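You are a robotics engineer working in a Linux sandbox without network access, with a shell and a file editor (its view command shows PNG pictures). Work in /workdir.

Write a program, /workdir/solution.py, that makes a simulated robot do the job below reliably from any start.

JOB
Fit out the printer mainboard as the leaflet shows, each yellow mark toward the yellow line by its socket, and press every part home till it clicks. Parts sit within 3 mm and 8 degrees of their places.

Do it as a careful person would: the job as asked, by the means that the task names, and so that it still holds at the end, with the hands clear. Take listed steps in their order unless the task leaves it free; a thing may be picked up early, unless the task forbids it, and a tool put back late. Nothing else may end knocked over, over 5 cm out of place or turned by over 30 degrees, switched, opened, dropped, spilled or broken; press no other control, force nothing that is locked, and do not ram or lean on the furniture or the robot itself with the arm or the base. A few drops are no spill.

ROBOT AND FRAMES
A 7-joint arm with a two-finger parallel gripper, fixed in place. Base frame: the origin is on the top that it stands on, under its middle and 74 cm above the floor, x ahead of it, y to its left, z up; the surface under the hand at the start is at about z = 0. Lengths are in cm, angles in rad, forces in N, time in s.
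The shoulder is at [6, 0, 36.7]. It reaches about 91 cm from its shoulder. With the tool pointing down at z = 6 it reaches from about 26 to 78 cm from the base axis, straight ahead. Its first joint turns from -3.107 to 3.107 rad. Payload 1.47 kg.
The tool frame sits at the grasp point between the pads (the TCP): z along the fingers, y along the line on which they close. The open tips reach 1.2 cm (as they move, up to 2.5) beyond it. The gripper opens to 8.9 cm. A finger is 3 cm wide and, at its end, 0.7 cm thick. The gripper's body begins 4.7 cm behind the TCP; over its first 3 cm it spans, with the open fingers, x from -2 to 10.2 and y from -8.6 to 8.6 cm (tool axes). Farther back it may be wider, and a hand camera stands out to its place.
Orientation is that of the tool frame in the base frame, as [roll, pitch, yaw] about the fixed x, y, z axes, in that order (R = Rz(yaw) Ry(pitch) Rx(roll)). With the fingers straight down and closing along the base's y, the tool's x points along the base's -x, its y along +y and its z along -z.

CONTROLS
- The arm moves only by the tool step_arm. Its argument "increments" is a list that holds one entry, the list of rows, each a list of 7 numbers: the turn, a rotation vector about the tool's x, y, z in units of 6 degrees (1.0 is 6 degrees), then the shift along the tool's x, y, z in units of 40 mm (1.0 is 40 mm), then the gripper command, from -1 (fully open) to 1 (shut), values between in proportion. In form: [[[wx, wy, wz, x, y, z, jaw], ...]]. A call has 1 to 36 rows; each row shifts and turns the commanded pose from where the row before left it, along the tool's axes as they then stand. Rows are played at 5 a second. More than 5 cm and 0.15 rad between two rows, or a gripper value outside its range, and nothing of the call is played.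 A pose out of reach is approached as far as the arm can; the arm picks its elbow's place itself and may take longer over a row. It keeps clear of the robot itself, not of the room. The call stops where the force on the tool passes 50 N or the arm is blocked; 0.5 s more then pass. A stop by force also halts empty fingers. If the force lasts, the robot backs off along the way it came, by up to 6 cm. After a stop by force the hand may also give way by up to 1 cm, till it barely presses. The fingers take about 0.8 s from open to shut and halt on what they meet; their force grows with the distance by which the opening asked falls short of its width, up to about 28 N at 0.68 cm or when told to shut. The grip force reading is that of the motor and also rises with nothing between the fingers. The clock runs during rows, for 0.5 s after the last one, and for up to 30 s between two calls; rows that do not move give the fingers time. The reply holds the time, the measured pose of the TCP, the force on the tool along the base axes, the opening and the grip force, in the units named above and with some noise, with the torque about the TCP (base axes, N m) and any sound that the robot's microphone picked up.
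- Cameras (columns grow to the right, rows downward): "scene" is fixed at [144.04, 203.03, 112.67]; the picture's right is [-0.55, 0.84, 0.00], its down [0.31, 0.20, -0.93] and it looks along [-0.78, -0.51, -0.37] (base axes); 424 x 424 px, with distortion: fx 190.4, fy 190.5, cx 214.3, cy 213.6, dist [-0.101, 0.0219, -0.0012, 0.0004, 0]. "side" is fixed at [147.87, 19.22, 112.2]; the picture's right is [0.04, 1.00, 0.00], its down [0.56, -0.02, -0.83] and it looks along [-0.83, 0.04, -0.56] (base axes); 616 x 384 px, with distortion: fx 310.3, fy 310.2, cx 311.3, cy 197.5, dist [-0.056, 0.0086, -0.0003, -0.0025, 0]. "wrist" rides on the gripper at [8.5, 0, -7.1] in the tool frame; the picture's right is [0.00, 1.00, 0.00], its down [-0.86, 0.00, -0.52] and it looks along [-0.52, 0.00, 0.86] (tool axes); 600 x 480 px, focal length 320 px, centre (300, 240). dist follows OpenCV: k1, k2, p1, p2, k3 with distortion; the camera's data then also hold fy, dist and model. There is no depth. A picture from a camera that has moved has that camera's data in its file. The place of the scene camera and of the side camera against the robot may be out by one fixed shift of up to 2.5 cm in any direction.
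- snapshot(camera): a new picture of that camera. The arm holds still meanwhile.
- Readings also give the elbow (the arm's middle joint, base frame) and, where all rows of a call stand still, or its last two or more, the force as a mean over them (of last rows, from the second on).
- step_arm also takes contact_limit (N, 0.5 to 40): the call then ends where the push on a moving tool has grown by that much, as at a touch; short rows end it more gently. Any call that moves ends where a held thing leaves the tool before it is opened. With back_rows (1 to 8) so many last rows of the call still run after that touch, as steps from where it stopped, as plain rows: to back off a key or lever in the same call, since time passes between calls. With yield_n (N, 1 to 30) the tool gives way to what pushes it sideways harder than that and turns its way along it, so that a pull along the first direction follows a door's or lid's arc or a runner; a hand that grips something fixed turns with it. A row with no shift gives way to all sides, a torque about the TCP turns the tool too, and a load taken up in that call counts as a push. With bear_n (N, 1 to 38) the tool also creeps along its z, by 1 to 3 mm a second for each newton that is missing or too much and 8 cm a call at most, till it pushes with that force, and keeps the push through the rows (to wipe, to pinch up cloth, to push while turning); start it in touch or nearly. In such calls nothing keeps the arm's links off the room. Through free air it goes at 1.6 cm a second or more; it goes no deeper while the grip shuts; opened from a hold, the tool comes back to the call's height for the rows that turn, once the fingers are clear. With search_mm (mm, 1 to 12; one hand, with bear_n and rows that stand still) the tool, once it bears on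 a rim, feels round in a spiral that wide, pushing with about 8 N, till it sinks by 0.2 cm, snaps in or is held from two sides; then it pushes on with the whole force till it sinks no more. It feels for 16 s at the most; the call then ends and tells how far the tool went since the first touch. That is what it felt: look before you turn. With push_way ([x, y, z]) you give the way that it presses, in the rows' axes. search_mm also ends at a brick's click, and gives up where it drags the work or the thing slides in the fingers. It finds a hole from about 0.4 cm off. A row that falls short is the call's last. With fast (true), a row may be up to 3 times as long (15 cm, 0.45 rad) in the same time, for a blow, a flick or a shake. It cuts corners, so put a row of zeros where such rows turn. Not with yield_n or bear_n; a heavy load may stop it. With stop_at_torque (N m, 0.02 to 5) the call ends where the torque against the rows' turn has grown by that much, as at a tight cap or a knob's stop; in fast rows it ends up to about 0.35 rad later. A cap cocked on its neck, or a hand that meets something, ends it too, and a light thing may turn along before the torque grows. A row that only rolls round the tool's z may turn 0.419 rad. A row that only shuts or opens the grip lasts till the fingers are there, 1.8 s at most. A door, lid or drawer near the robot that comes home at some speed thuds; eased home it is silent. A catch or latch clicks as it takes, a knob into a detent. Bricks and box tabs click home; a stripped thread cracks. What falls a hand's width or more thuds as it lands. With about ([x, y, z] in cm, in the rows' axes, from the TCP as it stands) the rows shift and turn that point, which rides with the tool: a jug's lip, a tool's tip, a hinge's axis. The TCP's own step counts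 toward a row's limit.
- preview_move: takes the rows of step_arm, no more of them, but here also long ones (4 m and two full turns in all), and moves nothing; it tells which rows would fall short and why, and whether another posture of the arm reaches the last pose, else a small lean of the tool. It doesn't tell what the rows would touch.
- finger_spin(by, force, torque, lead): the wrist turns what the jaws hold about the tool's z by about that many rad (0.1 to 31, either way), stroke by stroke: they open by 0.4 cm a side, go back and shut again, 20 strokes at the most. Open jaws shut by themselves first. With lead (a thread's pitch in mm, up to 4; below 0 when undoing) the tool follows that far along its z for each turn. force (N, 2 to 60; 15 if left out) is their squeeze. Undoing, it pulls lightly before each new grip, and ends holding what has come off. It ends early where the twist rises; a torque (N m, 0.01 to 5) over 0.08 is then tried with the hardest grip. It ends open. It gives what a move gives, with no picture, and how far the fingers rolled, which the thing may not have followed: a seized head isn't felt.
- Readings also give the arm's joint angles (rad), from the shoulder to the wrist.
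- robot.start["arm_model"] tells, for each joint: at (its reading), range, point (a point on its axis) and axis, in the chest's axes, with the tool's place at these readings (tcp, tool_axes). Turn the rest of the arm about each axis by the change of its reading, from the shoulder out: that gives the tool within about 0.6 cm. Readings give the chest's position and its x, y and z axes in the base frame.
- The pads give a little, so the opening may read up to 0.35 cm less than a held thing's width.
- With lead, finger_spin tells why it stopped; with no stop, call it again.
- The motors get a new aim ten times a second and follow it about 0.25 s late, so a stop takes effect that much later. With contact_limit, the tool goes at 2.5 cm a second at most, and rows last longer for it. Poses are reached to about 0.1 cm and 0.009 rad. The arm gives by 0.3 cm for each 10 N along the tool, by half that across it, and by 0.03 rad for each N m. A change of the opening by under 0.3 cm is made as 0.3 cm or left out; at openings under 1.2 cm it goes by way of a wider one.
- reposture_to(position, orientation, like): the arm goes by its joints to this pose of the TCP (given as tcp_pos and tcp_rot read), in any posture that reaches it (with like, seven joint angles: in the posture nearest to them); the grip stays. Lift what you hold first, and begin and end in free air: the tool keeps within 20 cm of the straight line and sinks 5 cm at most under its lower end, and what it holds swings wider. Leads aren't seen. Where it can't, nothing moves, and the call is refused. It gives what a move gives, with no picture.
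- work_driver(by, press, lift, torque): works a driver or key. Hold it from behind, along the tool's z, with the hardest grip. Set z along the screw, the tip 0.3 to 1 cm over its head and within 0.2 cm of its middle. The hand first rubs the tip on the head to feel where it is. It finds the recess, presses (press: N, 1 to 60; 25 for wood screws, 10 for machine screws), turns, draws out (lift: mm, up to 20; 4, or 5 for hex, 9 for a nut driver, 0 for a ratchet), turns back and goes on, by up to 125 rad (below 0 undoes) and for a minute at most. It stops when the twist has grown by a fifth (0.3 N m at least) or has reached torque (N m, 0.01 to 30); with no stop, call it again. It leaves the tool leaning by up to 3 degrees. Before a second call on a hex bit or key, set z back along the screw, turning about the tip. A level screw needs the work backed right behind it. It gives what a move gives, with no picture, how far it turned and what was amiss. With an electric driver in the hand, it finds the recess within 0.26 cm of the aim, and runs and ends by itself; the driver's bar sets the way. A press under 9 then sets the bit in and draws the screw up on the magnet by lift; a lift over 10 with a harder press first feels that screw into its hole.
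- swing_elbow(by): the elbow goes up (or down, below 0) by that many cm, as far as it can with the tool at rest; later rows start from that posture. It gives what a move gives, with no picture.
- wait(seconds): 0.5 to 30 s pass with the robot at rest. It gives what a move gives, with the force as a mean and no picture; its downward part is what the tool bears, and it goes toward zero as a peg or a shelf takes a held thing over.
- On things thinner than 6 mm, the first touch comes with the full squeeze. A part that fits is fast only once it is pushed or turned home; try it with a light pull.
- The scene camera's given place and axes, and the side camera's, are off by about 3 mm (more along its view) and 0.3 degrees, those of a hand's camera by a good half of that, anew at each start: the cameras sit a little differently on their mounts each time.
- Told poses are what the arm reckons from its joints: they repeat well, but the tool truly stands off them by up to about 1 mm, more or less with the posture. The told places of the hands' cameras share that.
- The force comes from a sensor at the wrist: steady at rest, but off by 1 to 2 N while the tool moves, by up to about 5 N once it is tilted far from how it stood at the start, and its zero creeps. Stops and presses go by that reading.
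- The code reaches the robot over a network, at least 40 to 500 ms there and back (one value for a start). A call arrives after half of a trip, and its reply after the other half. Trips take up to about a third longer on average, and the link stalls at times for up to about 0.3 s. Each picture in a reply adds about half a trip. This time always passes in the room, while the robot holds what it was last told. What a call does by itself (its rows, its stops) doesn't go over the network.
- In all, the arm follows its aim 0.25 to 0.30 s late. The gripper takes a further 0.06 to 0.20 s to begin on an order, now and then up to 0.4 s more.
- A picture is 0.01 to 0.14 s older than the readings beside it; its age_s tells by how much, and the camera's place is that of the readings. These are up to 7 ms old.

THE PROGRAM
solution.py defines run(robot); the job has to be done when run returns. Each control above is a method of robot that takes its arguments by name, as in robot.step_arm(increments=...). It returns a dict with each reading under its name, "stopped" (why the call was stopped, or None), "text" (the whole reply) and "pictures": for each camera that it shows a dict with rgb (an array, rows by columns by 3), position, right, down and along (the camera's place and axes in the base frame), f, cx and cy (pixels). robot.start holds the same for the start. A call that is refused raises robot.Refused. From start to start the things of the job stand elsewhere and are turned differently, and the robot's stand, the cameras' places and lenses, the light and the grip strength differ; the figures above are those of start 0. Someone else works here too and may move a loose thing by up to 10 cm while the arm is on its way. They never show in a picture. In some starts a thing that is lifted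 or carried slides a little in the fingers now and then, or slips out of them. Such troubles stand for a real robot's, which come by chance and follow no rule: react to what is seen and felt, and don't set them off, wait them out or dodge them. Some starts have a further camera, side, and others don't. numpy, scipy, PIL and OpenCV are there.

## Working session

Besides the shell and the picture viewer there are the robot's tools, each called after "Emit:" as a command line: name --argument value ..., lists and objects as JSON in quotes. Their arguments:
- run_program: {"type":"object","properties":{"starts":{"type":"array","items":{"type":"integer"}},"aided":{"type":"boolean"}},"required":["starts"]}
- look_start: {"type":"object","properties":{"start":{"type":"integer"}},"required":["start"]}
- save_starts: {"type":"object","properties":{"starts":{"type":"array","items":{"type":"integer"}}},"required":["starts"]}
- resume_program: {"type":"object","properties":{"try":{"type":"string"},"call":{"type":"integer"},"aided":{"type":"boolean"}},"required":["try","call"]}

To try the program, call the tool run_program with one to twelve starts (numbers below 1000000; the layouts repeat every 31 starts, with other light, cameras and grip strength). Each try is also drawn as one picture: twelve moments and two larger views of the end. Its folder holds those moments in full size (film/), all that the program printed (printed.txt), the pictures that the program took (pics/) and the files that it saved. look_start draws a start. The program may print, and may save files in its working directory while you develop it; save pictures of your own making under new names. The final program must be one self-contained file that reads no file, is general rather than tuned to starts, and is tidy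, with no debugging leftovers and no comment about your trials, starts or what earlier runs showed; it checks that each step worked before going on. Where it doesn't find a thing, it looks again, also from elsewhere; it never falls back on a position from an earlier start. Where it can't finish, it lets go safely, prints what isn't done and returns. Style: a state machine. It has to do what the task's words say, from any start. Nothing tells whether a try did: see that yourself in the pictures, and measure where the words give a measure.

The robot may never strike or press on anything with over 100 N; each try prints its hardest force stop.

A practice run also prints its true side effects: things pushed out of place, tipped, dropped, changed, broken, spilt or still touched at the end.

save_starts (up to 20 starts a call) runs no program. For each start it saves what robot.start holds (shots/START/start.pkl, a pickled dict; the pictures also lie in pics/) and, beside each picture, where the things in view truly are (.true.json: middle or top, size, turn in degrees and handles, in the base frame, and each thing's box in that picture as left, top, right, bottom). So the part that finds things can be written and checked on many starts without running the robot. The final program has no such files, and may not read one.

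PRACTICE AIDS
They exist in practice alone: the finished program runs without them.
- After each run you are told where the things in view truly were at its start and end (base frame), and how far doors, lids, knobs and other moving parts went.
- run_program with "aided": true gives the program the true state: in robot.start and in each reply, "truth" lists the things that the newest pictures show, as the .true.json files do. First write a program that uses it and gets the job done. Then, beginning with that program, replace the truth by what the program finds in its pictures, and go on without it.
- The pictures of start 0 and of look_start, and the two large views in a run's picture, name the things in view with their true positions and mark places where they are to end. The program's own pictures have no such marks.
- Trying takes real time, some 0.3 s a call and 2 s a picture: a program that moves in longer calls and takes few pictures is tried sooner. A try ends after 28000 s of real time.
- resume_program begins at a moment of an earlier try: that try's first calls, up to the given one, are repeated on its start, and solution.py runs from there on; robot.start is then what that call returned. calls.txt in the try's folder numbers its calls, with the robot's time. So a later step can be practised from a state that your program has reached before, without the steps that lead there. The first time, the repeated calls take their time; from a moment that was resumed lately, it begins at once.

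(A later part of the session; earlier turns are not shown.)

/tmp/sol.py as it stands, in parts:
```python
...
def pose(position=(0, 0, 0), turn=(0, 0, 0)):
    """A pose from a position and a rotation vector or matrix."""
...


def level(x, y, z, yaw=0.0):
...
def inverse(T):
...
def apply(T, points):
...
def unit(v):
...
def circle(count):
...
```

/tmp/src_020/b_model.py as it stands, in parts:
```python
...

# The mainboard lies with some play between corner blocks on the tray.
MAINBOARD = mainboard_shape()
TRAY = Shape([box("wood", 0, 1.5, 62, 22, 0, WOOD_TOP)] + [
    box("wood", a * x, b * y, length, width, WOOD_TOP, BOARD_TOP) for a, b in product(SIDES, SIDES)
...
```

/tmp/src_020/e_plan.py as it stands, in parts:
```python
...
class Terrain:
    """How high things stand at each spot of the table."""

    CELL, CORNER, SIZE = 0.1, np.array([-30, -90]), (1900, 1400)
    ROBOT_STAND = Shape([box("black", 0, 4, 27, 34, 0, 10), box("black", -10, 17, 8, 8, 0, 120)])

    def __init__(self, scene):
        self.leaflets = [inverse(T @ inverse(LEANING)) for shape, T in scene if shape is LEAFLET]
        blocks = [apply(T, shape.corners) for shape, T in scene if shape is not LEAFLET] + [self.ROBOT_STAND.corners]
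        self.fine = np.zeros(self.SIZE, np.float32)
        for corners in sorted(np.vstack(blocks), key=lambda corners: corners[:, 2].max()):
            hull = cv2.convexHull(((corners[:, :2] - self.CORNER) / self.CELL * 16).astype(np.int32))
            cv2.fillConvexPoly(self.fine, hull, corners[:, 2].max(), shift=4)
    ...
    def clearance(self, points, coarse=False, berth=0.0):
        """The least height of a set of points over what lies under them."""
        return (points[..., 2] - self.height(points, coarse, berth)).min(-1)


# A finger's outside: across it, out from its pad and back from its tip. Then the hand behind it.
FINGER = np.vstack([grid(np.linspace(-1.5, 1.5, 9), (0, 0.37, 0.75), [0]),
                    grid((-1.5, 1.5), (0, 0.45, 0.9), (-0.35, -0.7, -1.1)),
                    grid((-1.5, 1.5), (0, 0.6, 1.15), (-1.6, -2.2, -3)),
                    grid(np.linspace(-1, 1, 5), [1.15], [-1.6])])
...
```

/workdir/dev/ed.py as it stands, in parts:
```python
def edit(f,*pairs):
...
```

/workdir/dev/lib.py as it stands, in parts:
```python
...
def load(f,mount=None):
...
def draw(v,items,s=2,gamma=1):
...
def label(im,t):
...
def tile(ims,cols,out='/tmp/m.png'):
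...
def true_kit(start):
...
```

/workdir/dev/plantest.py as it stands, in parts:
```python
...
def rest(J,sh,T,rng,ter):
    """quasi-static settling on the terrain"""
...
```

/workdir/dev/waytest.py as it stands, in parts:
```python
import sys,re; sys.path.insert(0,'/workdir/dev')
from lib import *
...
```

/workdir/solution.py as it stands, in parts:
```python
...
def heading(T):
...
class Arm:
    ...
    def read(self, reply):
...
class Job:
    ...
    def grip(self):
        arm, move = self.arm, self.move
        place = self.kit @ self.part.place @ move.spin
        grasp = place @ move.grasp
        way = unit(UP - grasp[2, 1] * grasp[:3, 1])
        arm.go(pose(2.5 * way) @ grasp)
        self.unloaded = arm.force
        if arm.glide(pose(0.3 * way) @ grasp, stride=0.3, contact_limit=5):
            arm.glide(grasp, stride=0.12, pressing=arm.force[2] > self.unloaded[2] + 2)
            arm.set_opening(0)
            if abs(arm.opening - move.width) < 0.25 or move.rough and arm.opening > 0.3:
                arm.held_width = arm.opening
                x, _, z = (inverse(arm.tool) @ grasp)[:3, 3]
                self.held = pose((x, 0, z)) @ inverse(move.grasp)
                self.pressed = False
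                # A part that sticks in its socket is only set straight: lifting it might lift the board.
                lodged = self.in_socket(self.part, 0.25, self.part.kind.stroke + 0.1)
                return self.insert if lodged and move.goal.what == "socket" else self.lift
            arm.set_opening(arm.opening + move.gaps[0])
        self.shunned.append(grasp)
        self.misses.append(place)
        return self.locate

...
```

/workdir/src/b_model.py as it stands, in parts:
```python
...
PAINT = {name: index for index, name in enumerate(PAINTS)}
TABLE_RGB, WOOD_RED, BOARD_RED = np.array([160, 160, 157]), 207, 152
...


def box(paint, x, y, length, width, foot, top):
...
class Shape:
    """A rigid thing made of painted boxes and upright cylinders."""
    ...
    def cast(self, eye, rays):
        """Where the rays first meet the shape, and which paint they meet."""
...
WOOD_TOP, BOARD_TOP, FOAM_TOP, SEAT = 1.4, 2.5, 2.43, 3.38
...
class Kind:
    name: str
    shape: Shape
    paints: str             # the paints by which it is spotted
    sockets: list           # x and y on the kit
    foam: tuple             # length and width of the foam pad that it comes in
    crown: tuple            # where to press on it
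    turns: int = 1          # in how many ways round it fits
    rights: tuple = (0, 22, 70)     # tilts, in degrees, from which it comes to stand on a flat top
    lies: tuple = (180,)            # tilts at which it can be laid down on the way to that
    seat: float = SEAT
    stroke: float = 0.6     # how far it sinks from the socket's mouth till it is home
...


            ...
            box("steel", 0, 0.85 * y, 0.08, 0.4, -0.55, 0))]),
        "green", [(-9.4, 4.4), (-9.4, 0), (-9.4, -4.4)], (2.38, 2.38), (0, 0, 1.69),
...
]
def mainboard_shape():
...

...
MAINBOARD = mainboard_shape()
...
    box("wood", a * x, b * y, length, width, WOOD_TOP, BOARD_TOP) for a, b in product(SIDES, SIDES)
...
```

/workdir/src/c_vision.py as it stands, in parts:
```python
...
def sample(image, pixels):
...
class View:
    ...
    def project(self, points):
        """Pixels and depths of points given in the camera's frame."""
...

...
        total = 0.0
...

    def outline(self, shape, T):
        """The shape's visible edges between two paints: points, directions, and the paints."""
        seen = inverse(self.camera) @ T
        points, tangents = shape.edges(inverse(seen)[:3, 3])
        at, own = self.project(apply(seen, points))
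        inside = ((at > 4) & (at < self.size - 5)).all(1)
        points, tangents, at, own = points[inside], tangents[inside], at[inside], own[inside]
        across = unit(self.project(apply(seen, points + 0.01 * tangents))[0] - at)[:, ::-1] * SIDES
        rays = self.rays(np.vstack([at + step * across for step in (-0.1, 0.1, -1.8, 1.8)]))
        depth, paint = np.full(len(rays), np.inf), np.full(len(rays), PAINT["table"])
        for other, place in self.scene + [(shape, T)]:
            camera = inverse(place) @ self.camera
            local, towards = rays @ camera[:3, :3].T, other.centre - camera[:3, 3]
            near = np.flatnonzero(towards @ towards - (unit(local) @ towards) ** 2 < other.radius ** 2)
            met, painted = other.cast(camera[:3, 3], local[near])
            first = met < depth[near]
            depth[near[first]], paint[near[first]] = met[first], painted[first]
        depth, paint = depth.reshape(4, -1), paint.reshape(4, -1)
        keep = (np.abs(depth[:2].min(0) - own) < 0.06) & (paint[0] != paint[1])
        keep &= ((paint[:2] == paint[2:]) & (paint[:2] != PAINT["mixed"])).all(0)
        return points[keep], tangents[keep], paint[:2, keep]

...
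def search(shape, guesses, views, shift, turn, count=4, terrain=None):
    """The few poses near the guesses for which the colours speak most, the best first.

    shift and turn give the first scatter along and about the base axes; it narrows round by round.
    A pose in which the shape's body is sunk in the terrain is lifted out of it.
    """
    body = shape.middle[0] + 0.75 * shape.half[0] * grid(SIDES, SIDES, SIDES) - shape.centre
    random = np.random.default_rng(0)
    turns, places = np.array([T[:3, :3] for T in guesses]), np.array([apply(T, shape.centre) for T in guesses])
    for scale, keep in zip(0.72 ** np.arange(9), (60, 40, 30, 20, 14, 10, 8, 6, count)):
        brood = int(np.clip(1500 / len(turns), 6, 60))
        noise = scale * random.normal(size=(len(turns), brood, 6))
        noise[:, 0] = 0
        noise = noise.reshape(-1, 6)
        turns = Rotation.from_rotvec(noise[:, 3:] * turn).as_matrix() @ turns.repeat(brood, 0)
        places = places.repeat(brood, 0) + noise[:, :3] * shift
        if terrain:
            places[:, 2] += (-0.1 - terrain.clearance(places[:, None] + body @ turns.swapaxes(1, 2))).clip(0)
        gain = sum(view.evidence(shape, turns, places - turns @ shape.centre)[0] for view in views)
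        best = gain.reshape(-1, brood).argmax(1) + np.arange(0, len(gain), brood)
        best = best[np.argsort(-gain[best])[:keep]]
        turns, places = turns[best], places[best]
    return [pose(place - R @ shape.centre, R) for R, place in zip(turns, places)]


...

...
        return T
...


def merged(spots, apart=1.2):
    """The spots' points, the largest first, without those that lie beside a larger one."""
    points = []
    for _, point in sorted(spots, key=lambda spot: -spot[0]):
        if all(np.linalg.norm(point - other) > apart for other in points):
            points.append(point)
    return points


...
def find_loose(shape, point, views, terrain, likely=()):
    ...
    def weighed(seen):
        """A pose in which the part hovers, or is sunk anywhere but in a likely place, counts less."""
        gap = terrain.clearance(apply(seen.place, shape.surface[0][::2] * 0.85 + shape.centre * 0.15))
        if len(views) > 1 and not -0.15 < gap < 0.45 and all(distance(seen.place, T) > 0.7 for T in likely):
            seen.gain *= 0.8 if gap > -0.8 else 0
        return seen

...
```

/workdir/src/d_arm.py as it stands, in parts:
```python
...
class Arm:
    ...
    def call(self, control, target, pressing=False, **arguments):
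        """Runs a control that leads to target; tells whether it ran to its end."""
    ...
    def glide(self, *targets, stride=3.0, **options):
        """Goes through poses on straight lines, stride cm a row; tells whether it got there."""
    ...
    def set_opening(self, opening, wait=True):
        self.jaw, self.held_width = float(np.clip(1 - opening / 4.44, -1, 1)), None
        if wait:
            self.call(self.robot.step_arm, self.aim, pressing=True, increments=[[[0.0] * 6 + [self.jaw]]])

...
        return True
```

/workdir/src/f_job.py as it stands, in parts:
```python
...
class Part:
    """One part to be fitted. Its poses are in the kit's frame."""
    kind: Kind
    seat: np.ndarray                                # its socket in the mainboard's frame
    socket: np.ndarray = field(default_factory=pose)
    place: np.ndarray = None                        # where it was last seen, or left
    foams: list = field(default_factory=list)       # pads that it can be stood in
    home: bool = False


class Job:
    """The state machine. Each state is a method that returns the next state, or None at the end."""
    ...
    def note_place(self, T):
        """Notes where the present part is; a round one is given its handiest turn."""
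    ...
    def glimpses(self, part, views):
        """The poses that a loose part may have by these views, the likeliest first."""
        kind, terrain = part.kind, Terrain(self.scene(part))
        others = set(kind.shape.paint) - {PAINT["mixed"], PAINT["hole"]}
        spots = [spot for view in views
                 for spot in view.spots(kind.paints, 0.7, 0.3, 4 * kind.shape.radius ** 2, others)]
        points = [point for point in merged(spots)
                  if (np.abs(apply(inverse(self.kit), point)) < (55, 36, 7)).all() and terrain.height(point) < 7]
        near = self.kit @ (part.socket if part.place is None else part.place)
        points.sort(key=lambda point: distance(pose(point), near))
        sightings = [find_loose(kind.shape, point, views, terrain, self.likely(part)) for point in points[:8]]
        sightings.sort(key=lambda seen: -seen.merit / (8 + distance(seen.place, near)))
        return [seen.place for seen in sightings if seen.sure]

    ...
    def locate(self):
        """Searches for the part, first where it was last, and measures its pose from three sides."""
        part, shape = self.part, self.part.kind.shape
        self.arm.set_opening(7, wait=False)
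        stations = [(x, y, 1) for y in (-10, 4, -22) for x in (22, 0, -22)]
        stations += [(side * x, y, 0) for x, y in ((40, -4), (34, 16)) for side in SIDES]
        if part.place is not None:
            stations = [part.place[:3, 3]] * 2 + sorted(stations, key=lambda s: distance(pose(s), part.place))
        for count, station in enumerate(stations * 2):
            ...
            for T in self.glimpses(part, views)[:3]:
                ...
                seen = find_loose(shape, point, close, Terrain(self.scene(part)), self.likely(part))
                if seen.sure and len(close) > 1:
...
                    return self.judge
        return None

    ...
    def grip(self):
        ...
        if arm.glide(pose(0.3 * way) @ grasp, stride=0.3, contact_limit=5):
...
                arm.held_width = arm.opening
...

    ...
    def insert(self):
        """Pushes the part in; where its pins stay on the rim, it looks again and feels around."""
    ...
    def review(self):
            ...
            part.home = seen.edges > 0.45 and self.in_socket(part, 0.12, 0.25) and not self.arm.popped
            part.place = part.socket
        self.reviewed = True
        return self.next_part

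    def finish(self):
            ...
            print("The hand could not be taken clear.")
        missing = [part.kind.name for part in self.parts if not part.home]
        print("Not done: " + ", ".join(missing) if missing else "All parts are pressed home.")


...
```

View /tmp/m.png

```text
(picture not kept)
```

```bash
cd /workdir && diff -rq src /tmp/src_020; cat dev/ed.py; python3 - <<'E'
import sys; sys.path.insert(0,'/workdir/dev')
from ed import *
edit('b_model.py',
'''# The mainboard lies with some play between corner blocks on the tray.
MAINBOARD = mainboard_shape()
TRAY = Shape([box("wood", 0, 1.5, 62, 22, 0, WOOD_TOP)] + [''',
'''# The mainboard lies with some play between corner blocks on the tray, whose foot is lost in its shadow.
MAINBOARD = mainboard_shape()
TRAY = Shape([box("wood", 0, 1.5, 62, 22, 0.3, WOOD_TOP), box("mixed", 0, 1.5, 62, 22, 0, 0.3)] + [''',
'''TABLE_RGB, WOOD_RED, BOARD_RED = np.array([160, 160, 157]), 207, 152
''','''TABLE_RGB, WOOD_RED, BOARD_RED = np.array([160, 160, 157]), 207, 152
TINTS = {PAINT["green"]: (80, 200, 110), PAINT["yellow"]: (235, 205, 60),
         PAINT["black"]: (55, 60, 50), PAINT["steel"]: (170, 170, 160)}
''',
'''    stroke: float = 0.6     # how far it sinks from the socket's mouth till it is home
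''','''    stroke: float = 0.6     # how far it sinks from the socket's mouth till it is home
    two_faced: bool = False     # whether only its paints tell which way round it is
''',
'''        "green", [(-9.4, 4.4), (-9.4, 0), (-9.4, -4.4)], (2.38, 2.38), (0, 0, 1.69),
        rights=(), lies=(90,), stroke=0.55),''','''        "green", [(-9.4, 4.4), (-9.4, 0), (-9.4, -4.4)], (2.38, 2.38), (0, 0, 1.69),
        rights=(), lies=(90,), stroke=0.55, two_faced=True),''')
edit('c_vision.py',
'''    def outline(self, shape, T):''','''    def mismatch(self, shape, T):
        """How much the picture differs from a shape's tints, when each face may be lit in its own way."""
        points, normals, paints, areas = shape.surface
        eye = (inverse(T) @ self.camera)[:3, 3]
        pixels, depth = self.project(apply(inverse(self.camera) @ T, points))
        unhidden = (shape.cast(eye, points - eye)[0] > 0.9999) & (depth < sample(self.depth, pixels[None])[0] + 0.25)
        seen, due = sample(self.rgb, pixels[None])[0], np.array([TINTS[paint] for paint in paints])
        total = 0.0
        for shown in areas * unhidden * (normals * unit(eye)).clip(0).T:
            light = shown @ (seen * due).sum(1) / (shown @ (due * due).sum(1) + 1e-6)
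            total += shown @ np.linalg.norm(seen - light * due, axis=1) / (light + 0.3)
        return total

    def outline(self, shape, T):''',
'''def merged(spots, apart=1.2):''','''def way_round(kind, T, views):
    """A part's pose, or that pose turned by half a turn where the part's paints speak for that."""
    if not kind.two_faced:
        return T
    return min(T, T @ level(0, 0, 0, np.pi), key=lambda way: sum(view.mismatch(kind.shape, way) for view in views))


def merged(spots, apart=1.2):''')
edit('d_arm.py',
'''            self.call(self.robot.step_arm, self.aim, pressing=True, increments=[[[0.0] * 6 + [self.jaw]]])
''','''            self.call(self.robot.step_arm, self.aim, pressing=True, increments=[[[0.0] * 6 + [self.jaw]]])

    def pinch(self, width):
        """Shuts the fingers on a thing of about that width; tells whether they have met one."""
        # The tips of wide fingers come forward as they shut, so these first feel for the thing.
        for opening in (width - 1, 0) if width > 3.2 else (0,):
            self.set_opening(opening)
            if self.opening < opening + 0.3:
                return False
        return True
''')
edit('f_job.py',
'''            arm.glide(grasp, stride=0.12, pressing=arm.force[2] > self.unloaded[2] + 2)
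            arm.set_opening(0)
            if abs(arm.opening - move.width) < 0.25 or move.rough and arm.opening > 0.3:''',
'''            arm.glide(grasp, stride=0.12)
            # Fingers that bear on something could wedge it as they shut.
            if arm.force[2] > self.unloaded[2] + 2:
                arm.glide(pose(0.1 * way) @ arm.tool, pressing=True)
            if arm.pinch(move.width) and (abs(arm.opening - move.width) < 0.25 or move.rough):''',
'''                if seen.sure and len(close) > 1:
                    self.note_place(seen.place)''','''                if seen.sure and len(close) > 1:
                    self.note_place(way_round(part.kind, seen.place, close))''')
E
grep -n "passed its limit" runs/0{17,18,19,20}_*/log.txt | sed 's/ j .*at / /' | cut -c1-150; tail -5 runs/020_start28/log.txt | cut -c1-150; grep -c GIVEUP runs/020_*/log.txt
```

```text
def edit(f,*pairs):
    p='/workdir/'+(f if '/' in f else 'src/'+f); s=open(p).read()
    for a,b in zip(pairs[::2],pairs[1::2]):
        assert s.count(a)==1,(f,s.count(a),a)
        s=s.replace(a,b)
    open(p,'w').write(s)
def between(f,a,b,new):
    p='/workdir/'+(f if '/' in f else 'src/'+f); s=open(p).read(); assert s.count(a)==1,(s.count(a),a); i=s.index(a); j=s.index(b,i+1) if b else len(s)
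    open(p,'w').write(s[:i]+new+s[j:])
runs/018_start29/log.txt:237:   #156 step t279 [-5.99 4.48 5.99] F [-1.8, -0.7, 1.6] o 1.57 50 N (the readings are from after the stop); the commanded
runs/019_start7/log.txt:1576:   #1001 step t1641 [17.44 -11.87 3.13] F [0.2, -0.4, 0.4] o 2.75 54 N (the readings are from after the stop); the comman
runs/020_start15/log.txt:1933:   #1230 step t1968 [13.32 -7.76 4.98] F [0.9, -0.7, 0.8] o 0.0 243 N (the readings are from after the stop); the comman
   #1566 step t2776 [-9.36 -2.66 13.02] F [0.4, -0.2, -0.4] o 2.26 j -0.6 0.4 -0.0 2.1 0.4 0.9 0.6  
> check (14, 'terminal plug') cpu429
> next_part (14, 'terminal plug') cpu429
> finish None cpu429
   #1567 step t2777 [-9.33 -2.64 21.93] F [0.5, -0.3, -0.8] o 2.26 j -0.6 0.2 -0.0 2.1 0.4 1.1 0.7  
runs/020_start10/log.txt:0
runs/020_start15/log.txt:0
runs/020_start19/log.txt:0
runs/020_start22/log.txt:0
runs/020_start28/log.txt:1
runs/020_start4/log.txt:0
runs/020_start6/log.txt:0
runs/020_start8/log.txt:0
```

```bash
cd /workdir; grep -c "pinch\|way_round" src/*.py; n=$(grep -n GIVEUP runs/020_start28/log.txt | cut -d: -f1); head -$n runs/020_start28/log.txt | grep "^> \|loose\|found\|plan\|!!" | tail -42 | cut -c1-150; python3 - <<'E'
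import pickle,glob
for f in sorted(glob.glob('/workdir/runs/020_start28/s*.pkl')):
    d=pickle.load(open(f,'rb'))
    w=[(t['centre'],t.get('tilt')) for t in d['truth'] or [] if 'wheel' in t['name']]
    if w and w!=globals().get('last'): print(f[-18:],w); last=w
E
```

```text
src/a_head.py:0
src/b_model.py:0
src/c_vision.py:1
src/d_arm.py:1
src/e_plan.py:1
src/f_job.py:2
  loose n1 e0.60 c0.89 g2.1 [21.65 -10.39 1.47] z [-0.41 -0.53 -0.74] x [0.85 0.07 -0.53]
  loose n1 e0.02 c0.15 g-2.0 [-7.86 -7.90 2.46] z [-0.38 0.23 -0.89] x [-0.73 0.52 0.45]
  loose n1 e1.00 c0.76 g1.7 [21.88 -9.54 2.42] z [0.00 -0.00 1.00] x [0.01 1.00 0.00]
  loose n1 e0.17 c0.25 g0.2 [-11.40 -0.97 3.61] z [0.82 -0.04 0.58] x [0.55 -0.25 -0.80]
  loose n1 e0.50 c0.26 g0.1 [-10.93 -0.38 3.13] z [-0.78 0.23 -0.59] x [0.57 0.67 -0.48]
  loose n1 e0.40 c0.30 g0.3 [-10.88 3.81 2.81] z [0.84 -0.03 0.55] x [0.52 -0.25 -0.81]
  loose n1 e0.90 c0.98 g2.2 [28.26 -10.75 7.34] z [-0.03 1.00 0.00] x [0.00 -0.00 1.00]
  loose n3 e0.16 c0.93 g10.1 [23.95 -12.22 10.85] z [0.16 -0.21 -0.96] x [0.94 -0.27 0.21]
  loose n3 e0.04 c0.94 g9.5 [30.13 -12.13 10.71] z [0.08 0.38 -0.92] x [-0.39 0.87 0.32]
  loose n1 e0.22 c0.96 g3.6 [33.88 -10.17 10.30] z [-0.00 0.00 -1.00] x [0.37 0.93 -0.00]
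  loose n1 e0.56 c0.30 g0.2 [-11.03 -3.91 2.90] z [0.79 -0.01 0.62] x [0.45 -0.67 -0.59]
  loose n1 e0.40 c0.26 g0.2 [-11.11 4.63 3.16] z [0.76 -0.00 0.65] x [0.31 -0.88 -0.36]
  loose n1 e0.83 c0.86 g0.2 [-10.33 13.62 1.53] z [0.81 -0.45 0.37] x [0.33 -0.16 -0.93]
  loose n3 e0.04 c0.37 g-0.0 [-11.52 12.79 0.16] z [-0.10 -0.38 -0.92] x [0.63 -0.74 0.23]
  loose n1 e0.12 c0.94 g3.5 [21.54 -13.92 10.67] z [-0.08 -0.63 -0.77] x [1.00 -0.03 -0.08]
  loose n1 e0.00 c0.93 g3.4 [25.89 -12.48 10.94] z [0.73 0.57 -0.37] x [0.04 0.50 0.86]
  loose n1 e1.00 c0.89 g2.1 [22.10 -9.47 2.10] z [-0.18 0.09 0.98] x [-0.19 0.97 -0.12]
  loose n3 e0.15 c0.94 g9.9 [24.02 -12.15 10.84] z [0.16 -0.16 -0.97] x [-0.96 0.22 -0.19]
  loose n1 e0.00 c0.46 g-0.4 [4.87 5.08 4.41] z [-0.84 0.09 0.53] x [-0.53 -0.25 -0.81]
  loose n1 e0.92 c0.72 g0.9 [20.76 -3.99 4.52] z [0.97 0.06 0.23] x [-0.24 0.26 0.94]
  loose n1 e0.12 c0.96 g3.6 [23.81 -10.56 11.17] z [-0.06 -0.98 0.18] x [0.21 0.16 0.96]
  loose n1 e0.50 c0.56 g0.1 [11.62 13.60 1.62] z [0.70 -0.71 -0.05] x [0.72 0.70 0.02]
  loose n3 e0.69 c0.93 g0.1 [20.62 -5.15 3.43] z [-0.98 -0.00 -0.20] x [0.19 0.11 -0.97]
  loose n1 e1.00 c0.80 g1.6 [22.22 -9.45 1.97] z [-0.00 -0.00 1.00] x [0.06 1.00 0.00]
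  loose n1 e0.17 c0.94 g0.5 [29.29 -10.31 0.82] z [-0.13 -0.99 -0.00] x [0.99 -0.13 0.00]
  loose n3 e0.14 c0.93 g10.0 [23.98 -12.18 10.76] z [0.11 -0.22 -0.97] x [-0.36 -0.92 0.17]
  loose n1 e0.33 c0.36 g0.2 [1.58 -7.15 3.49] z [0.01 0.95 0.32] x [-0.55 -0.26 0.79]
  loose n1 e0.62 c0.32 g0.3 [1.47 -7.20 3.44] z [-0.17 0.93 0.32] x [-0.13 0.30 -0.95]
  loose n3 e0.00 c0.94 g-0.0 [0.84 -4.92 2.98] z [0.11 0.99 0.03] x [0.05 -0.04 1.00]
  loose n1 e0.04 c0.30 g-0.7 [-4.62 -7.45 3.04] z [-0.71 -0.60 -0.36] x [-0.06 0.56 -0.82]
  loose n1 e0.10 c0.32 g-0.7 [-8.47 -7.30 2.91] z [0.42 -0.73 -0.53] x [-0.09 0.55 -0.83]
  loose n1 e0.32 c0.39 g0.0 [6.95 -7.96 2.85] z [0.56 0.53 0.64] x [0.55 -0.81 0.19]
  loose n1 e0.42 c0.44 g-0.1 [6.72 -0.51 4.86] z [-0.70 -0.41 0.59] x [-0.11 0.87 0.48]
  loose n1 e0.15 c0.26 g0.0 [-0.64 -7.20 3.13] z [-0.45 0.56 -0.69] x [-0.86 -0.47 0.19]
  loose n1 e0.75 c0.69 g0.2 [-6.94 -7.11 3.10] z [0.08 0.89 0.46] x [-0.99 0.12 -0.07]
  loose n3 e0.09 c0.14 g-0.0 [-5.90 -4.46 3.19] z [0.97 -0.21 -0.12] x [-0.13 -0.04 -0.99]
  loose n1 e0.37 c0.41 g0.0 [11.83 4.24 2.94] z [-0.24 0.53 0.81] x [-0.94 0.09 -0.34]
  loose n1 e0.29 c0.63 g1.5 [32.65 -10.04 9.61] z [0.65 0.76 0.00] x [-0.00 0.00 1.00]
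  loose n1 e0.38 c0.81 g0.2 [11.80 -4.64 2.42] z [-0.93 0.17 0.31] x [-0.33 -0.76 -0.56]
  loose n1 e0.00 c0.54 g-0.4 [7.85 6.18 4.52] z [0.46 -0.89 -0.01] x [0.79 0.41 0.46]
  loose n1 e0.25 c0.94 g3.3 [23.98 -9.79 10.63] z [0.66 -0.60 -0.45] x [-0.66 -0.17 -0.73]
!! GIVEUP
/s001_seek_kit.pkl [([14.0, -14.6, 2.2], 0)]
```

```bash
cd /workdir && awk '/locate \(10/,/GIVEUP/' runs/020_start28/log.txt | grep -v "kit d\|wait" | head -50 | cut -c1-130; cat > /tmp/v2.py <<'E'
import sys; sys.path.insert(0,'/workdir/dev')
from lib import *
ims=[]
T=level(14,-14.6,1.44)
for f in sorted(glob.glob('runs/020_start28/s*.pkl')):
    d=pickle.load(open(f,'rb'))
    if not (d['part']==10 or 'survey' in f or 'seek' in f): continue
    v=load(f,d['mount']); c,dd=v.project(apply(inverse(v.camera),(14,-14.6,2.2)))
    if (c>0).all() and (c<v.size).all() and len(ims)<12:
        im=draw(v,[],s=.75); cv2.circle(im,tuple((c*.75).astype(int).tolist()),16,(0,255,0),1); ims.append(label(im,f[-15:]))
tile(ims,4)
E
OMP_NUM_THREADS=1 python3 /tmp/v2.py
```

```text
> locate (10, 'menu wheel') cpu330
   #1047 repo t1887 [18.47 -3.95 23.67] F [0.7, -0.6, -0.1] o 2.92 j -1.0 -0.4 -0.0 2.7 -0.0 1.2 0.0  
   #1049 snap 133
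  loose n1 e0.12 c0.93 g3.5 [21.89 -11.72 10.69] z [0.65 -0.74 0.18] x [0.25 0.44 0.86]
   #1050 repo t1892 [-0.00 -10.05 24.77] F [0.6, -0.2, 0.7] o 2.92 j -0.4 -0.4 -0.0 2.6 -0.0 0.9 -1.6  
   #1052 snap 134
  loose n1 e1.00 c0.85 g2.4 [22.27 -9.33 1.98] z [-0.08 -0.03 1.00] x [-0.51 0.86 -0.02]
   #1053 repo t1897 [21.04 -6.58 12.96] F [0.6, -0.5, 0.2] o 2.92 j -1.1 -0.2 -0.0 2.9 -0.0 0.7 -2.1  
   #1054 step t1898 [20.99 -6.50 11.53] F [0.4, -0.5, 0.0] o 6.96 j -1.1 -0.2 -0.0 2.9 -0.0 0.7 -2.1  
   #1056 snap 135
   #1057 step t1901 [20.99 -6.50 13.02] F [0.5, -0.4, 0.0] o 6.96 j -1.1 -0.2 -0.0 2.9 -0.0 0.7 -2.1  
   #1058 repo t1904 [21.02 -6.83 12.97] F [0.6, -0.6, 0.1] o 6.96 j -1.1 -0.3 0.0 3.0 0.0 0.7 -0.0  
   #1059 step t1905 [20.96 -6.95 11.68] F [0.5, -0.5, 0.2] o 6.96 j -1.1 -0.2 0.0 3.0 0.0 0.7 -0.0  
   #1061 snap 136
   #1062 step t1908 [21.02 -6.95 13.00] F [0.5, -0.5, 0.1] o 6.96 j -1.1 -0.3 0.0 3.0 0.0 0.7 -0.0  
   #1063 repo t1911 [20.71 -6.76 13.05] F [0.6, -0.4, 0.1] o 6.96 j -1.1 -0.2 0.0 2.9 0.0 0.7 2.1  
   #1064 step t1912 [20.71 -6.73 11.55] F [0.6, -0.6, 0.3] o 6.96 j -1.1 -0.2 0.0 2.9 0.0 0.7 2.1  
   #1066 snap 137
  loose n3 e0.14 c0.93 g10.0 [24.04 -12.15 10.80] z [0.13 -0.19 -0.97] x [-0.92 0.35 -0.19]
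   #1067 step t1917 [20.67 -6.77 12.97] F [0.6, -0.7, 0.1] o 6.96 j -1.1 -0.2 0.0 2.9 0.0 0.7 2.1  
   #1068 repo t1920 [-21.92 -9.79 24.79] F [0.6, -0.4, 1.0] o 6.96 j -0.3 0.3 0.0 1.9 -0.0 1.0 1.6  
   #1070 snap 138
   #1071 repo t1928 [21.98 4.04 24.73] F [0.5, -0.4, 0.7] o 6.96 j -1.2 -0.5 -0.1 2.8 -0.0 0.9 -2.6  
   #1073 snap 139
  loose n1 e0.62 c0.81 g0.6 [29.74 -10.27 2.06] z [0.18 -0.98 0.00] x [0.00 -0.00 -1.00]
   #1074 repo t1932 [29.80 -5.38 12.95] F [0.9, -0.6, 0.0] o 6.96 j -1.5 -0.1 -0.1 2.8 -0.0 0.9 -2.1  
   #1075 step t1933 [29.82 -5.41 10.78] F [0.6, -0.3, -0.3] o 6.96 j -1.5 0.0 -0.1 2.8 -0.0 0.8 -2.1  
   #1077 snap 140
   #1078 step t1936 [29.82 -5.41 15.08] F [0.8, -0.3, -0.4] o 6.96 j -1.5 -0.2 -0.1 2.8 -0.0 1.0 -2.1  
   #1079 repo t1939 [29.66 -7.50 14.94] F [0.5, -0.2, 0.2] o 6.96 j -1.5 -0.5 -0.0 3.0 -0.0 0.9 0.0  
   #1080 step t1940 [29.65 -7.52 11.68] F [0.9, -0.3, 0.4] o 6.96 j -1.5 -0.3 -0.0 3.0 -0.0 0.7 0.0  
   #1082 snap 141
   #1083 step t1944 [29.66 -7.71 15.04] F [0.8, -0.4, 0.3] o 6.96 j -1.5 -0.5 -0.0 3.0 -0.0 0.9 0.0  
   #1084 repo t1947 [29.40 -5.45 15.01] F [0.8, -0.3, -0.1] o 6.96 j -1.6 -0.2 0.0 2.8 0.0 1.0 2.1  
   #1085 step t1948 [29.46 -5.43 10.75] F [0.9, -0.2, -0.2] o 6.96 j -1.5 0.0 0.0 2.8 0.0 0.8 2.1  
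   #1087 snap 142
  loose n3 e0.07 c0.94 g10.2 [32.11 -13.33 10.53] z [0.00 0.00 -1.00] x [0.33 -0.95 -0.00]
   #1088 step t1952 [29.38 -5.49 12.97] F [0.8, 0.0, -0.3] o 6.96 j -1.5 -0.1 0.0 2.8 0.0 0.9 2.1  
   #1089 repo t1956 [-0.10 4.01 24.77] F [0.6, -0.3, 1.0] o 6.96 j -0.8 -0.1 0.1 2.4 0.0 0.8 -0.0  
   #1091 snap 143
  loose n1 e0.20 c0.97 g3.4 [20.83 -11.00 10.06] z [-0.51 -0.30 -0.80] x [-0.66 -0.47 0.59]
   #1092 repo t1961 [-22.04 3.98 24.77] F [0.7, -0.1, 0.8] o 6.96 j -0.5 0.5 0.0 1.6 -0.0 1.0 -1.6  
   #1094 snap 144
  loose n1 e0.33 c0.26 g0.2 [-11.29 -0.37 4.09] z [-0.73 -0.17 -0.66] x [0.42 -0.87 -0.24]
  loose n1 e0.00 c0.22 g0.2 [-11.02 4.13 3.40] z [-0.85 0.13 -0.52] x [-0.53 -0.34 0.78]
   #1095 repo t1968 [10.98 -19.16 21.82] F [0.3, -1.2, 0.4] o 6.96 j -0.3 -0.3 0.0 2.7 0.0 1.3 1.6  
   #1097 snap 145
  loose n1 e0.00 c0.74 g-0.4 [10.26 -10.40 0.76] z [-0.09 -0.25 0.96] x [0.99 -0.07 0.08]
   #1098 repo t1976 [0.02 -22.00 24.78] F [0.9, -0.4, 0.8] o 6.96 j -0.1 -0.5 -0.0 2.7 -0.0 0.9 -2.6  
   #1100 snap 146
```

View /tmp/m.png

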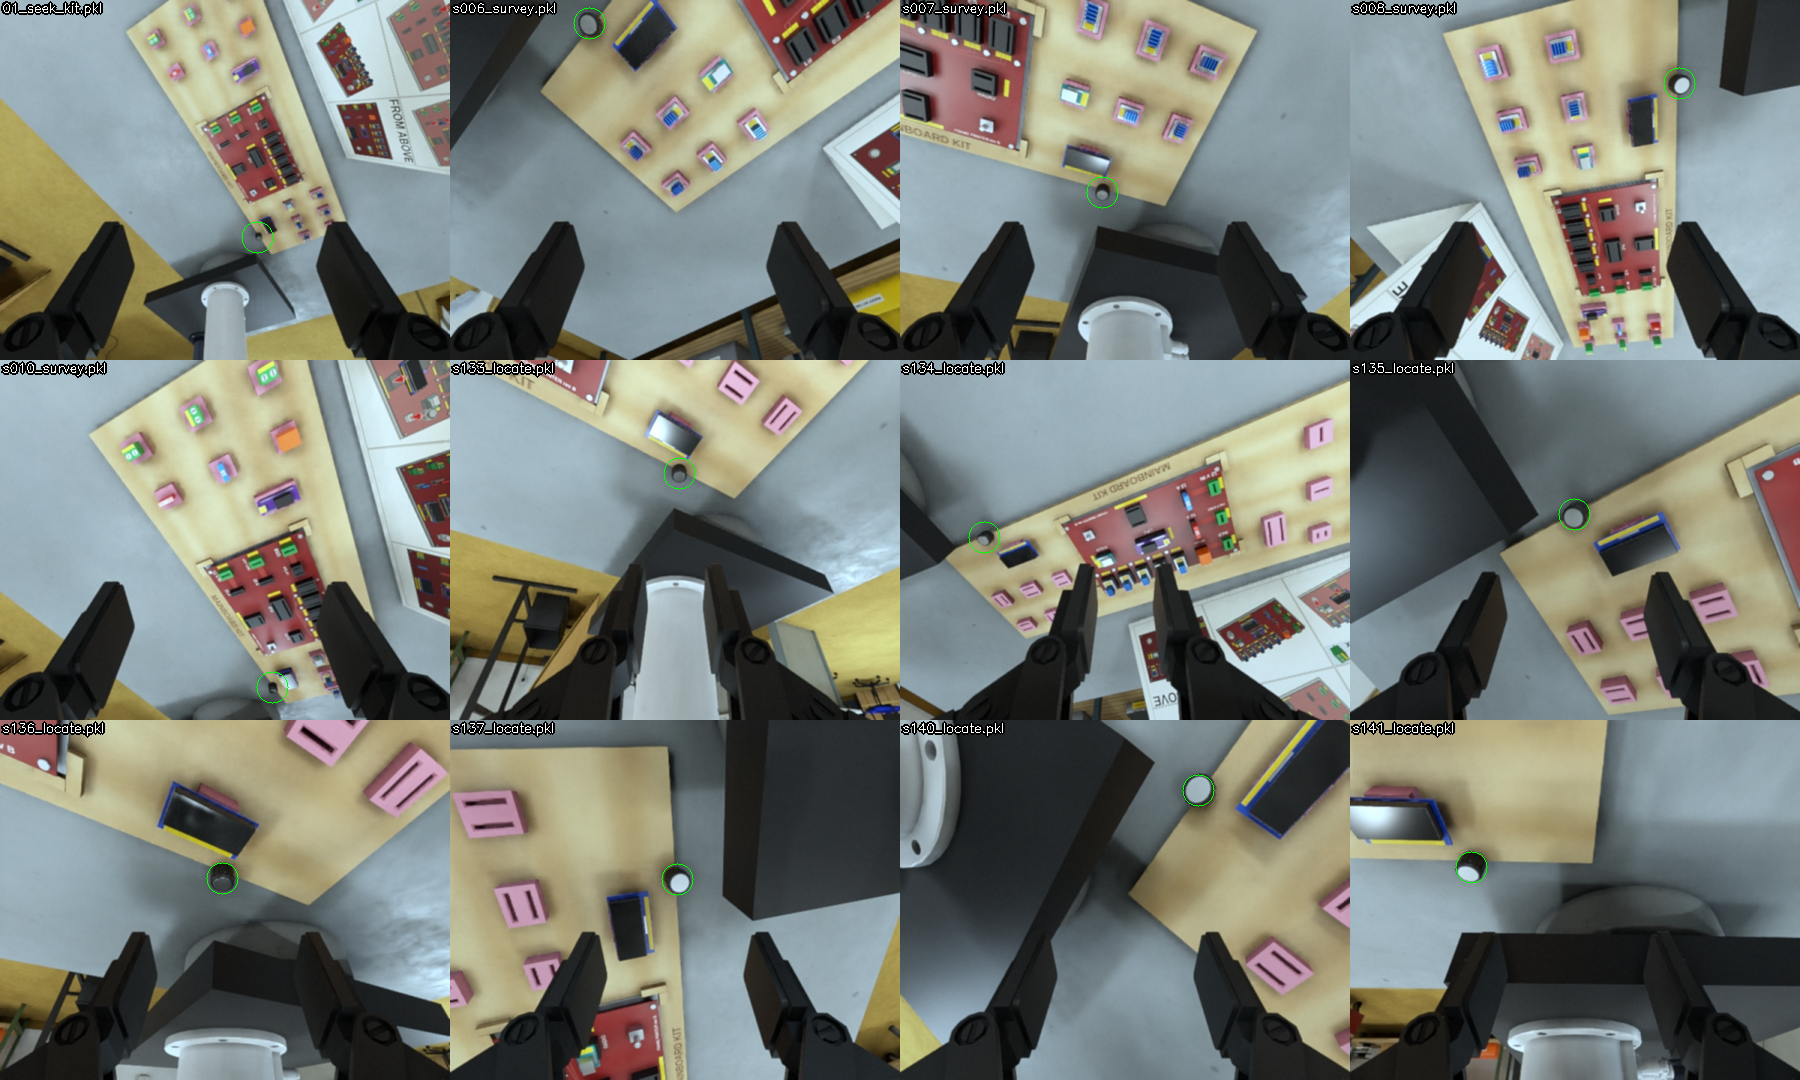

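```bash
cd /workdir && python3 - <<'E'
import sys; sys.path.insert(0,'/workdir/dev')
from ed import *
edit('e_plan.py',
'''        return (points[..., 2] - self.height(points, coarse, berth)).min(-1)
''','''        return (points[..., 2] - self.height(points, coarse, berth)).min(-1)

    def gap(self, points):
        """The least height of a part's points over the low things, on which alone it can rest."""
        height = self.height(points)
        return (points[..., 2] - height * (height < self.LOW)).min(-1)
''',
'''    CELL, CORNER, SIZE = 0.1, np.array([-30, -90]), (1900, 1400)
''','''    CELL, CORNER, SIZE, LOW = 0.1, np.array([-30, -90]), (1900, 1400), 7
''')
edit('c_vision.py','(-0.1 - terrain.clearance(places','(-0.1 - terrain.gap(places','gap = terrain.clearance(apply','gap = terrain.gap(apply')
edit('f_job.py','''        points = [point for point in merged(spots)
                  if (np.abs(apply(inverse(self.kit), point)) < (55, 36, 7)).all() and terrain.height(point) < 7]''',
'''        points = [point for point in merged(spots) if terrain.height(point) < terrain.LOW
                  and (np.abs(apply(inverse(self.kit), point)) < (55, 36, terrain.LOW)).all()]''')
E
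cat dev/survtest.py dev/loosetest.py; export OMP_NUM_THREADS=1; (timeout 560 python3 dev/survtest.py runs/020_* > /tmp/a.txt 2>&1 & timeout 560 python3 dev/loosetest.py 1 4 > /tmp/b.txt 2>&1; wait); cut -c1-200 /tmp/a.txt | tail -20; tail -12 /tmp/b.txt | cut -c1-200
```

```text
import sys; sys.path.insert(0,'/workdir/dev')
from lib import *
import multiprocessing as mp
class R: pass
def one(r):
    fs=sorted(glob.glob(r+'/s*survey.pkl')); vs=[reload(f,False) for f in fs]; d=vs[-1].d
    rb=R(); rb.start=pickle.load(open('/workdir/shots/0/start.pkl','rb')); J=Job(rb); J.kit=d['kit']; J.note_board(d['kit']@d['board']); it=iter([vs,[]]); J.look_around=lambda *a:next(it)
    t0=time.process_time(); J.survey(); p=J.parts[10]
    t=[t for v in vs for t in v.d['truth'] or [] if 'wheel' in t['name']]
    return f"{r[5:]} {time.process_time()-t0:.0f}s miss {[i for i,q in enumerate(J.parts) if q.place is None]} {p.place is not None and apply(p.place,p.kind.shape.centre).round(1)} {t and apply(inverse(J.kit),t[0]['centre']).round(1)}"
with mp.Pool(2) as P: print(*P.map(one,sys.argv[1:],1),sep='\n')
import sys; sys.path.insert(0,'/workdir/dev')
from lib import *
import re
def cases():
    out=[]
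    for f in sorted(glob.glob('/workdir/runs/01[89]_*/log.txt')):
        sn=[]
        for l in open(f):
            if l.startswith('>'): sn=[]
            m=re.search(r'snap (\d+)',l)
            if m: sn.append(int(m.group(1)))
            if l.startswith('  found') and len(sn)>3: out.append((os.path.dirname(f),sn[-3:]))
    return out
def case(c):
    r,ns=c; d=pickle.load(open(glob.glob(f'{r}/s{ns[0]:03}*')[0],'rb')); kinds=[k for k in KINDS for _ in k.sockets]; kind=kinds[d['part']]
    T=tool(d['state']); tr=[t for t in d['truth'] if NAMES.get(t['name'])==KINDS.index(kind) and all(i==d['part'] or P is None or np.linalg.norm(apply(d['kit']@P,k.shape.centre)-t['centre'])>.5 for i,(P,k) in enumerate(zip(d['places'],kinds)))]
    if not tr: return None
    t=tr[0]; ck=apply(inverse(d['kit']),t['centre'])
    if TABLE and abs(ck[0])<31 and -9.5<ck[1]<12.5: return None
    vs=[reload(glob.glob(f'{r}/s{n:03}*')[0]) for n in ns]
    s=find_loose(kind.shape,t['centre']+np.array([.3,-.4,-.3]),vs,Terrain(vs[0].scene[:-1]),[d['kit']@F for F in d['foams'][d['part']]])
    return f"{r[-7:]} {ns[0]} {kind.name[:8]} {ck.round(1)} tilt {np.degrees(tilt(s.place)):.0f}/{t.get('tilt')} err {np.linalg.norm(apply(s.place,kind.shape.centre)-t['centre']):.2f} e{s.edges:.2f} c{s.colours:.2f} g{s.gain:.1f}"
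TABLE=False
if __name__=='__main__':
    import multiprocessing as mp
    R='/workdir/runs/'
    cs=[(R+'018_start5',[29,30,31]),(R+'018_start5',[33,34,35]),(R+'019_start30',[87,88,89]),(R+'019_start30',[91,92,93]),(R+'019_start4',[137,138,139]),(R+'019_start4',[141,142,143]),(R+'019_start6',[233,234,235]),(R+'018_start25',[251,252,253]),(R+'019_start9',[59,60,61])]
    k=len(cs); cs+=cases()[int(sys.argv[1])::int(sys.argv[2])]; n=0
    with mp.Pool(2) as P:
        for i,o in enumerate(P.imap(case,cs)):
            if not o: continue
            m=re.search(r'tilt (\d+)/(\d+) err (\S+) e(\S+)',o); n+=1
            if i<k or abs(int(m[1])-int(m[2]))>8 or float(m[3])>.3 or float(m[4])<.62: print(o,flush=True)
    print(n)
020_start10 49s miss [] [ 16.7 -11.    0.9] [ 16.6 -11.    0.8]
020_start15 50s miss [] [ 18.1 -12.7   0.7] [ 18.2 -12.8   0.8]
020_start19 56s miss [] [24.1 -9.4  2.3] [24.2 -9.5  2.2]
020_start22 50s miss [] [17.7 -9.2  2.3] [17.7 -9.2  2.2]
020_start28 44s miss [] [22.  -9.4  2.3] [22.  -9.5  2.2]
020_start4 47s miss [] [ 20.4 -12.6   0.8] [ 20.4 -12.7   0.8]
020_start6 48s miss [] [ 19.8 -16.    0.9] [ 19.8 -16.    0.9]
020_start8 45s miss [] [36.3 -1.9  0.8] [36.3 -1.8  0.8]
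_start5 33 stepper  [-3.5 14.6  1.1] tilt 180/180 err 0.08 e0.78 c0.75 g3.4
start30 87 stepper  [ 7.6 13.4  1.3] tilt 120/132 err 0.28 e0.61 c0.68 g2.3
start30 91 stepper  [ 7.7 13.3  1.3] tilt 132/132 err 0.09 e0.92 c0.71 g2.4
_start4 137 screen m [  5.7 -10.9   1.3] tilt 60/62 err 0.07 e0.96 c0.87 g18.4
_start4 141 screen m [  5.7 -10.9   1.3] tilt 61/62 err 0.06 e0.95 c0.87 g18.3
_start6 233 screen m [ 3.8 -1.5  3.7] tilt 168/169 err 0.07 e1.00 c0.95 g30.6
start25 251 terminal [-16.2  -2.    2.2] tilt 90/90 err 0.17 e0.77 c0.67 g5.1
_start9 59 stepper  [-16.   -4.1   2.3] tilt 120/121 err 0.06 e0.99 c0.67 g3.1
start30 56 stepper  [20.9  4.2  2.1] tilt 90/103 err 0.23 e0.72 c0.55 g2.8
_start0 126 red fuse [-14.2  -3.1   1.7] tilt 97/88 err 0.07 e0.98 c0.87 g7.4
start30 21 stepper  [ 5.3 13.3  1.3] tilt 48/43 err 0.47 e0.56 c0.71 g3.6
157
```

```bash
cd /workdir && python3 - <<'E'
import sys; sys.path.insert(0,'/workdir/dev')
from ed import *
if 'backward' not in open('/workdir/src/f_job.py').read():
  edit('f_job.py','''    home: bool = False

''','''    home: bool = False
    backward: bool = False

''','''            part.place = part.socket
        self.reviewed = True''','''            part.backward = way_round(part.kind, seen.place, views) is not seen.place
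            part.place = part.socket
        self.reviewed = True''','for part in self.parts if not part.home]','for part in self.parts if part.backward or not part.home]')
E
python3 dev/build.py log && python3 -c "import solution" && grep -c "def hook" solution.py; df -h /workdir | tail -1; du -sh runs; python3 - <<'E'
import sys; sys.path.insert(0,'/workdir/dev')
from lib import *
print([(s,)+tuple(int(round(x)) for x in (*true_kit(s)[:2,3],np.degrees(heading(true_kit(s))))) for s in range(31)])
E
```

```text
1780 lines
1
/dev/vda        252G   13G   69G  16% /
11G	runsTraceback (most recent call last):
  File "<stdin>", line 3, in <module>
TypeError: 'NoneType' object is not subscriptable
```

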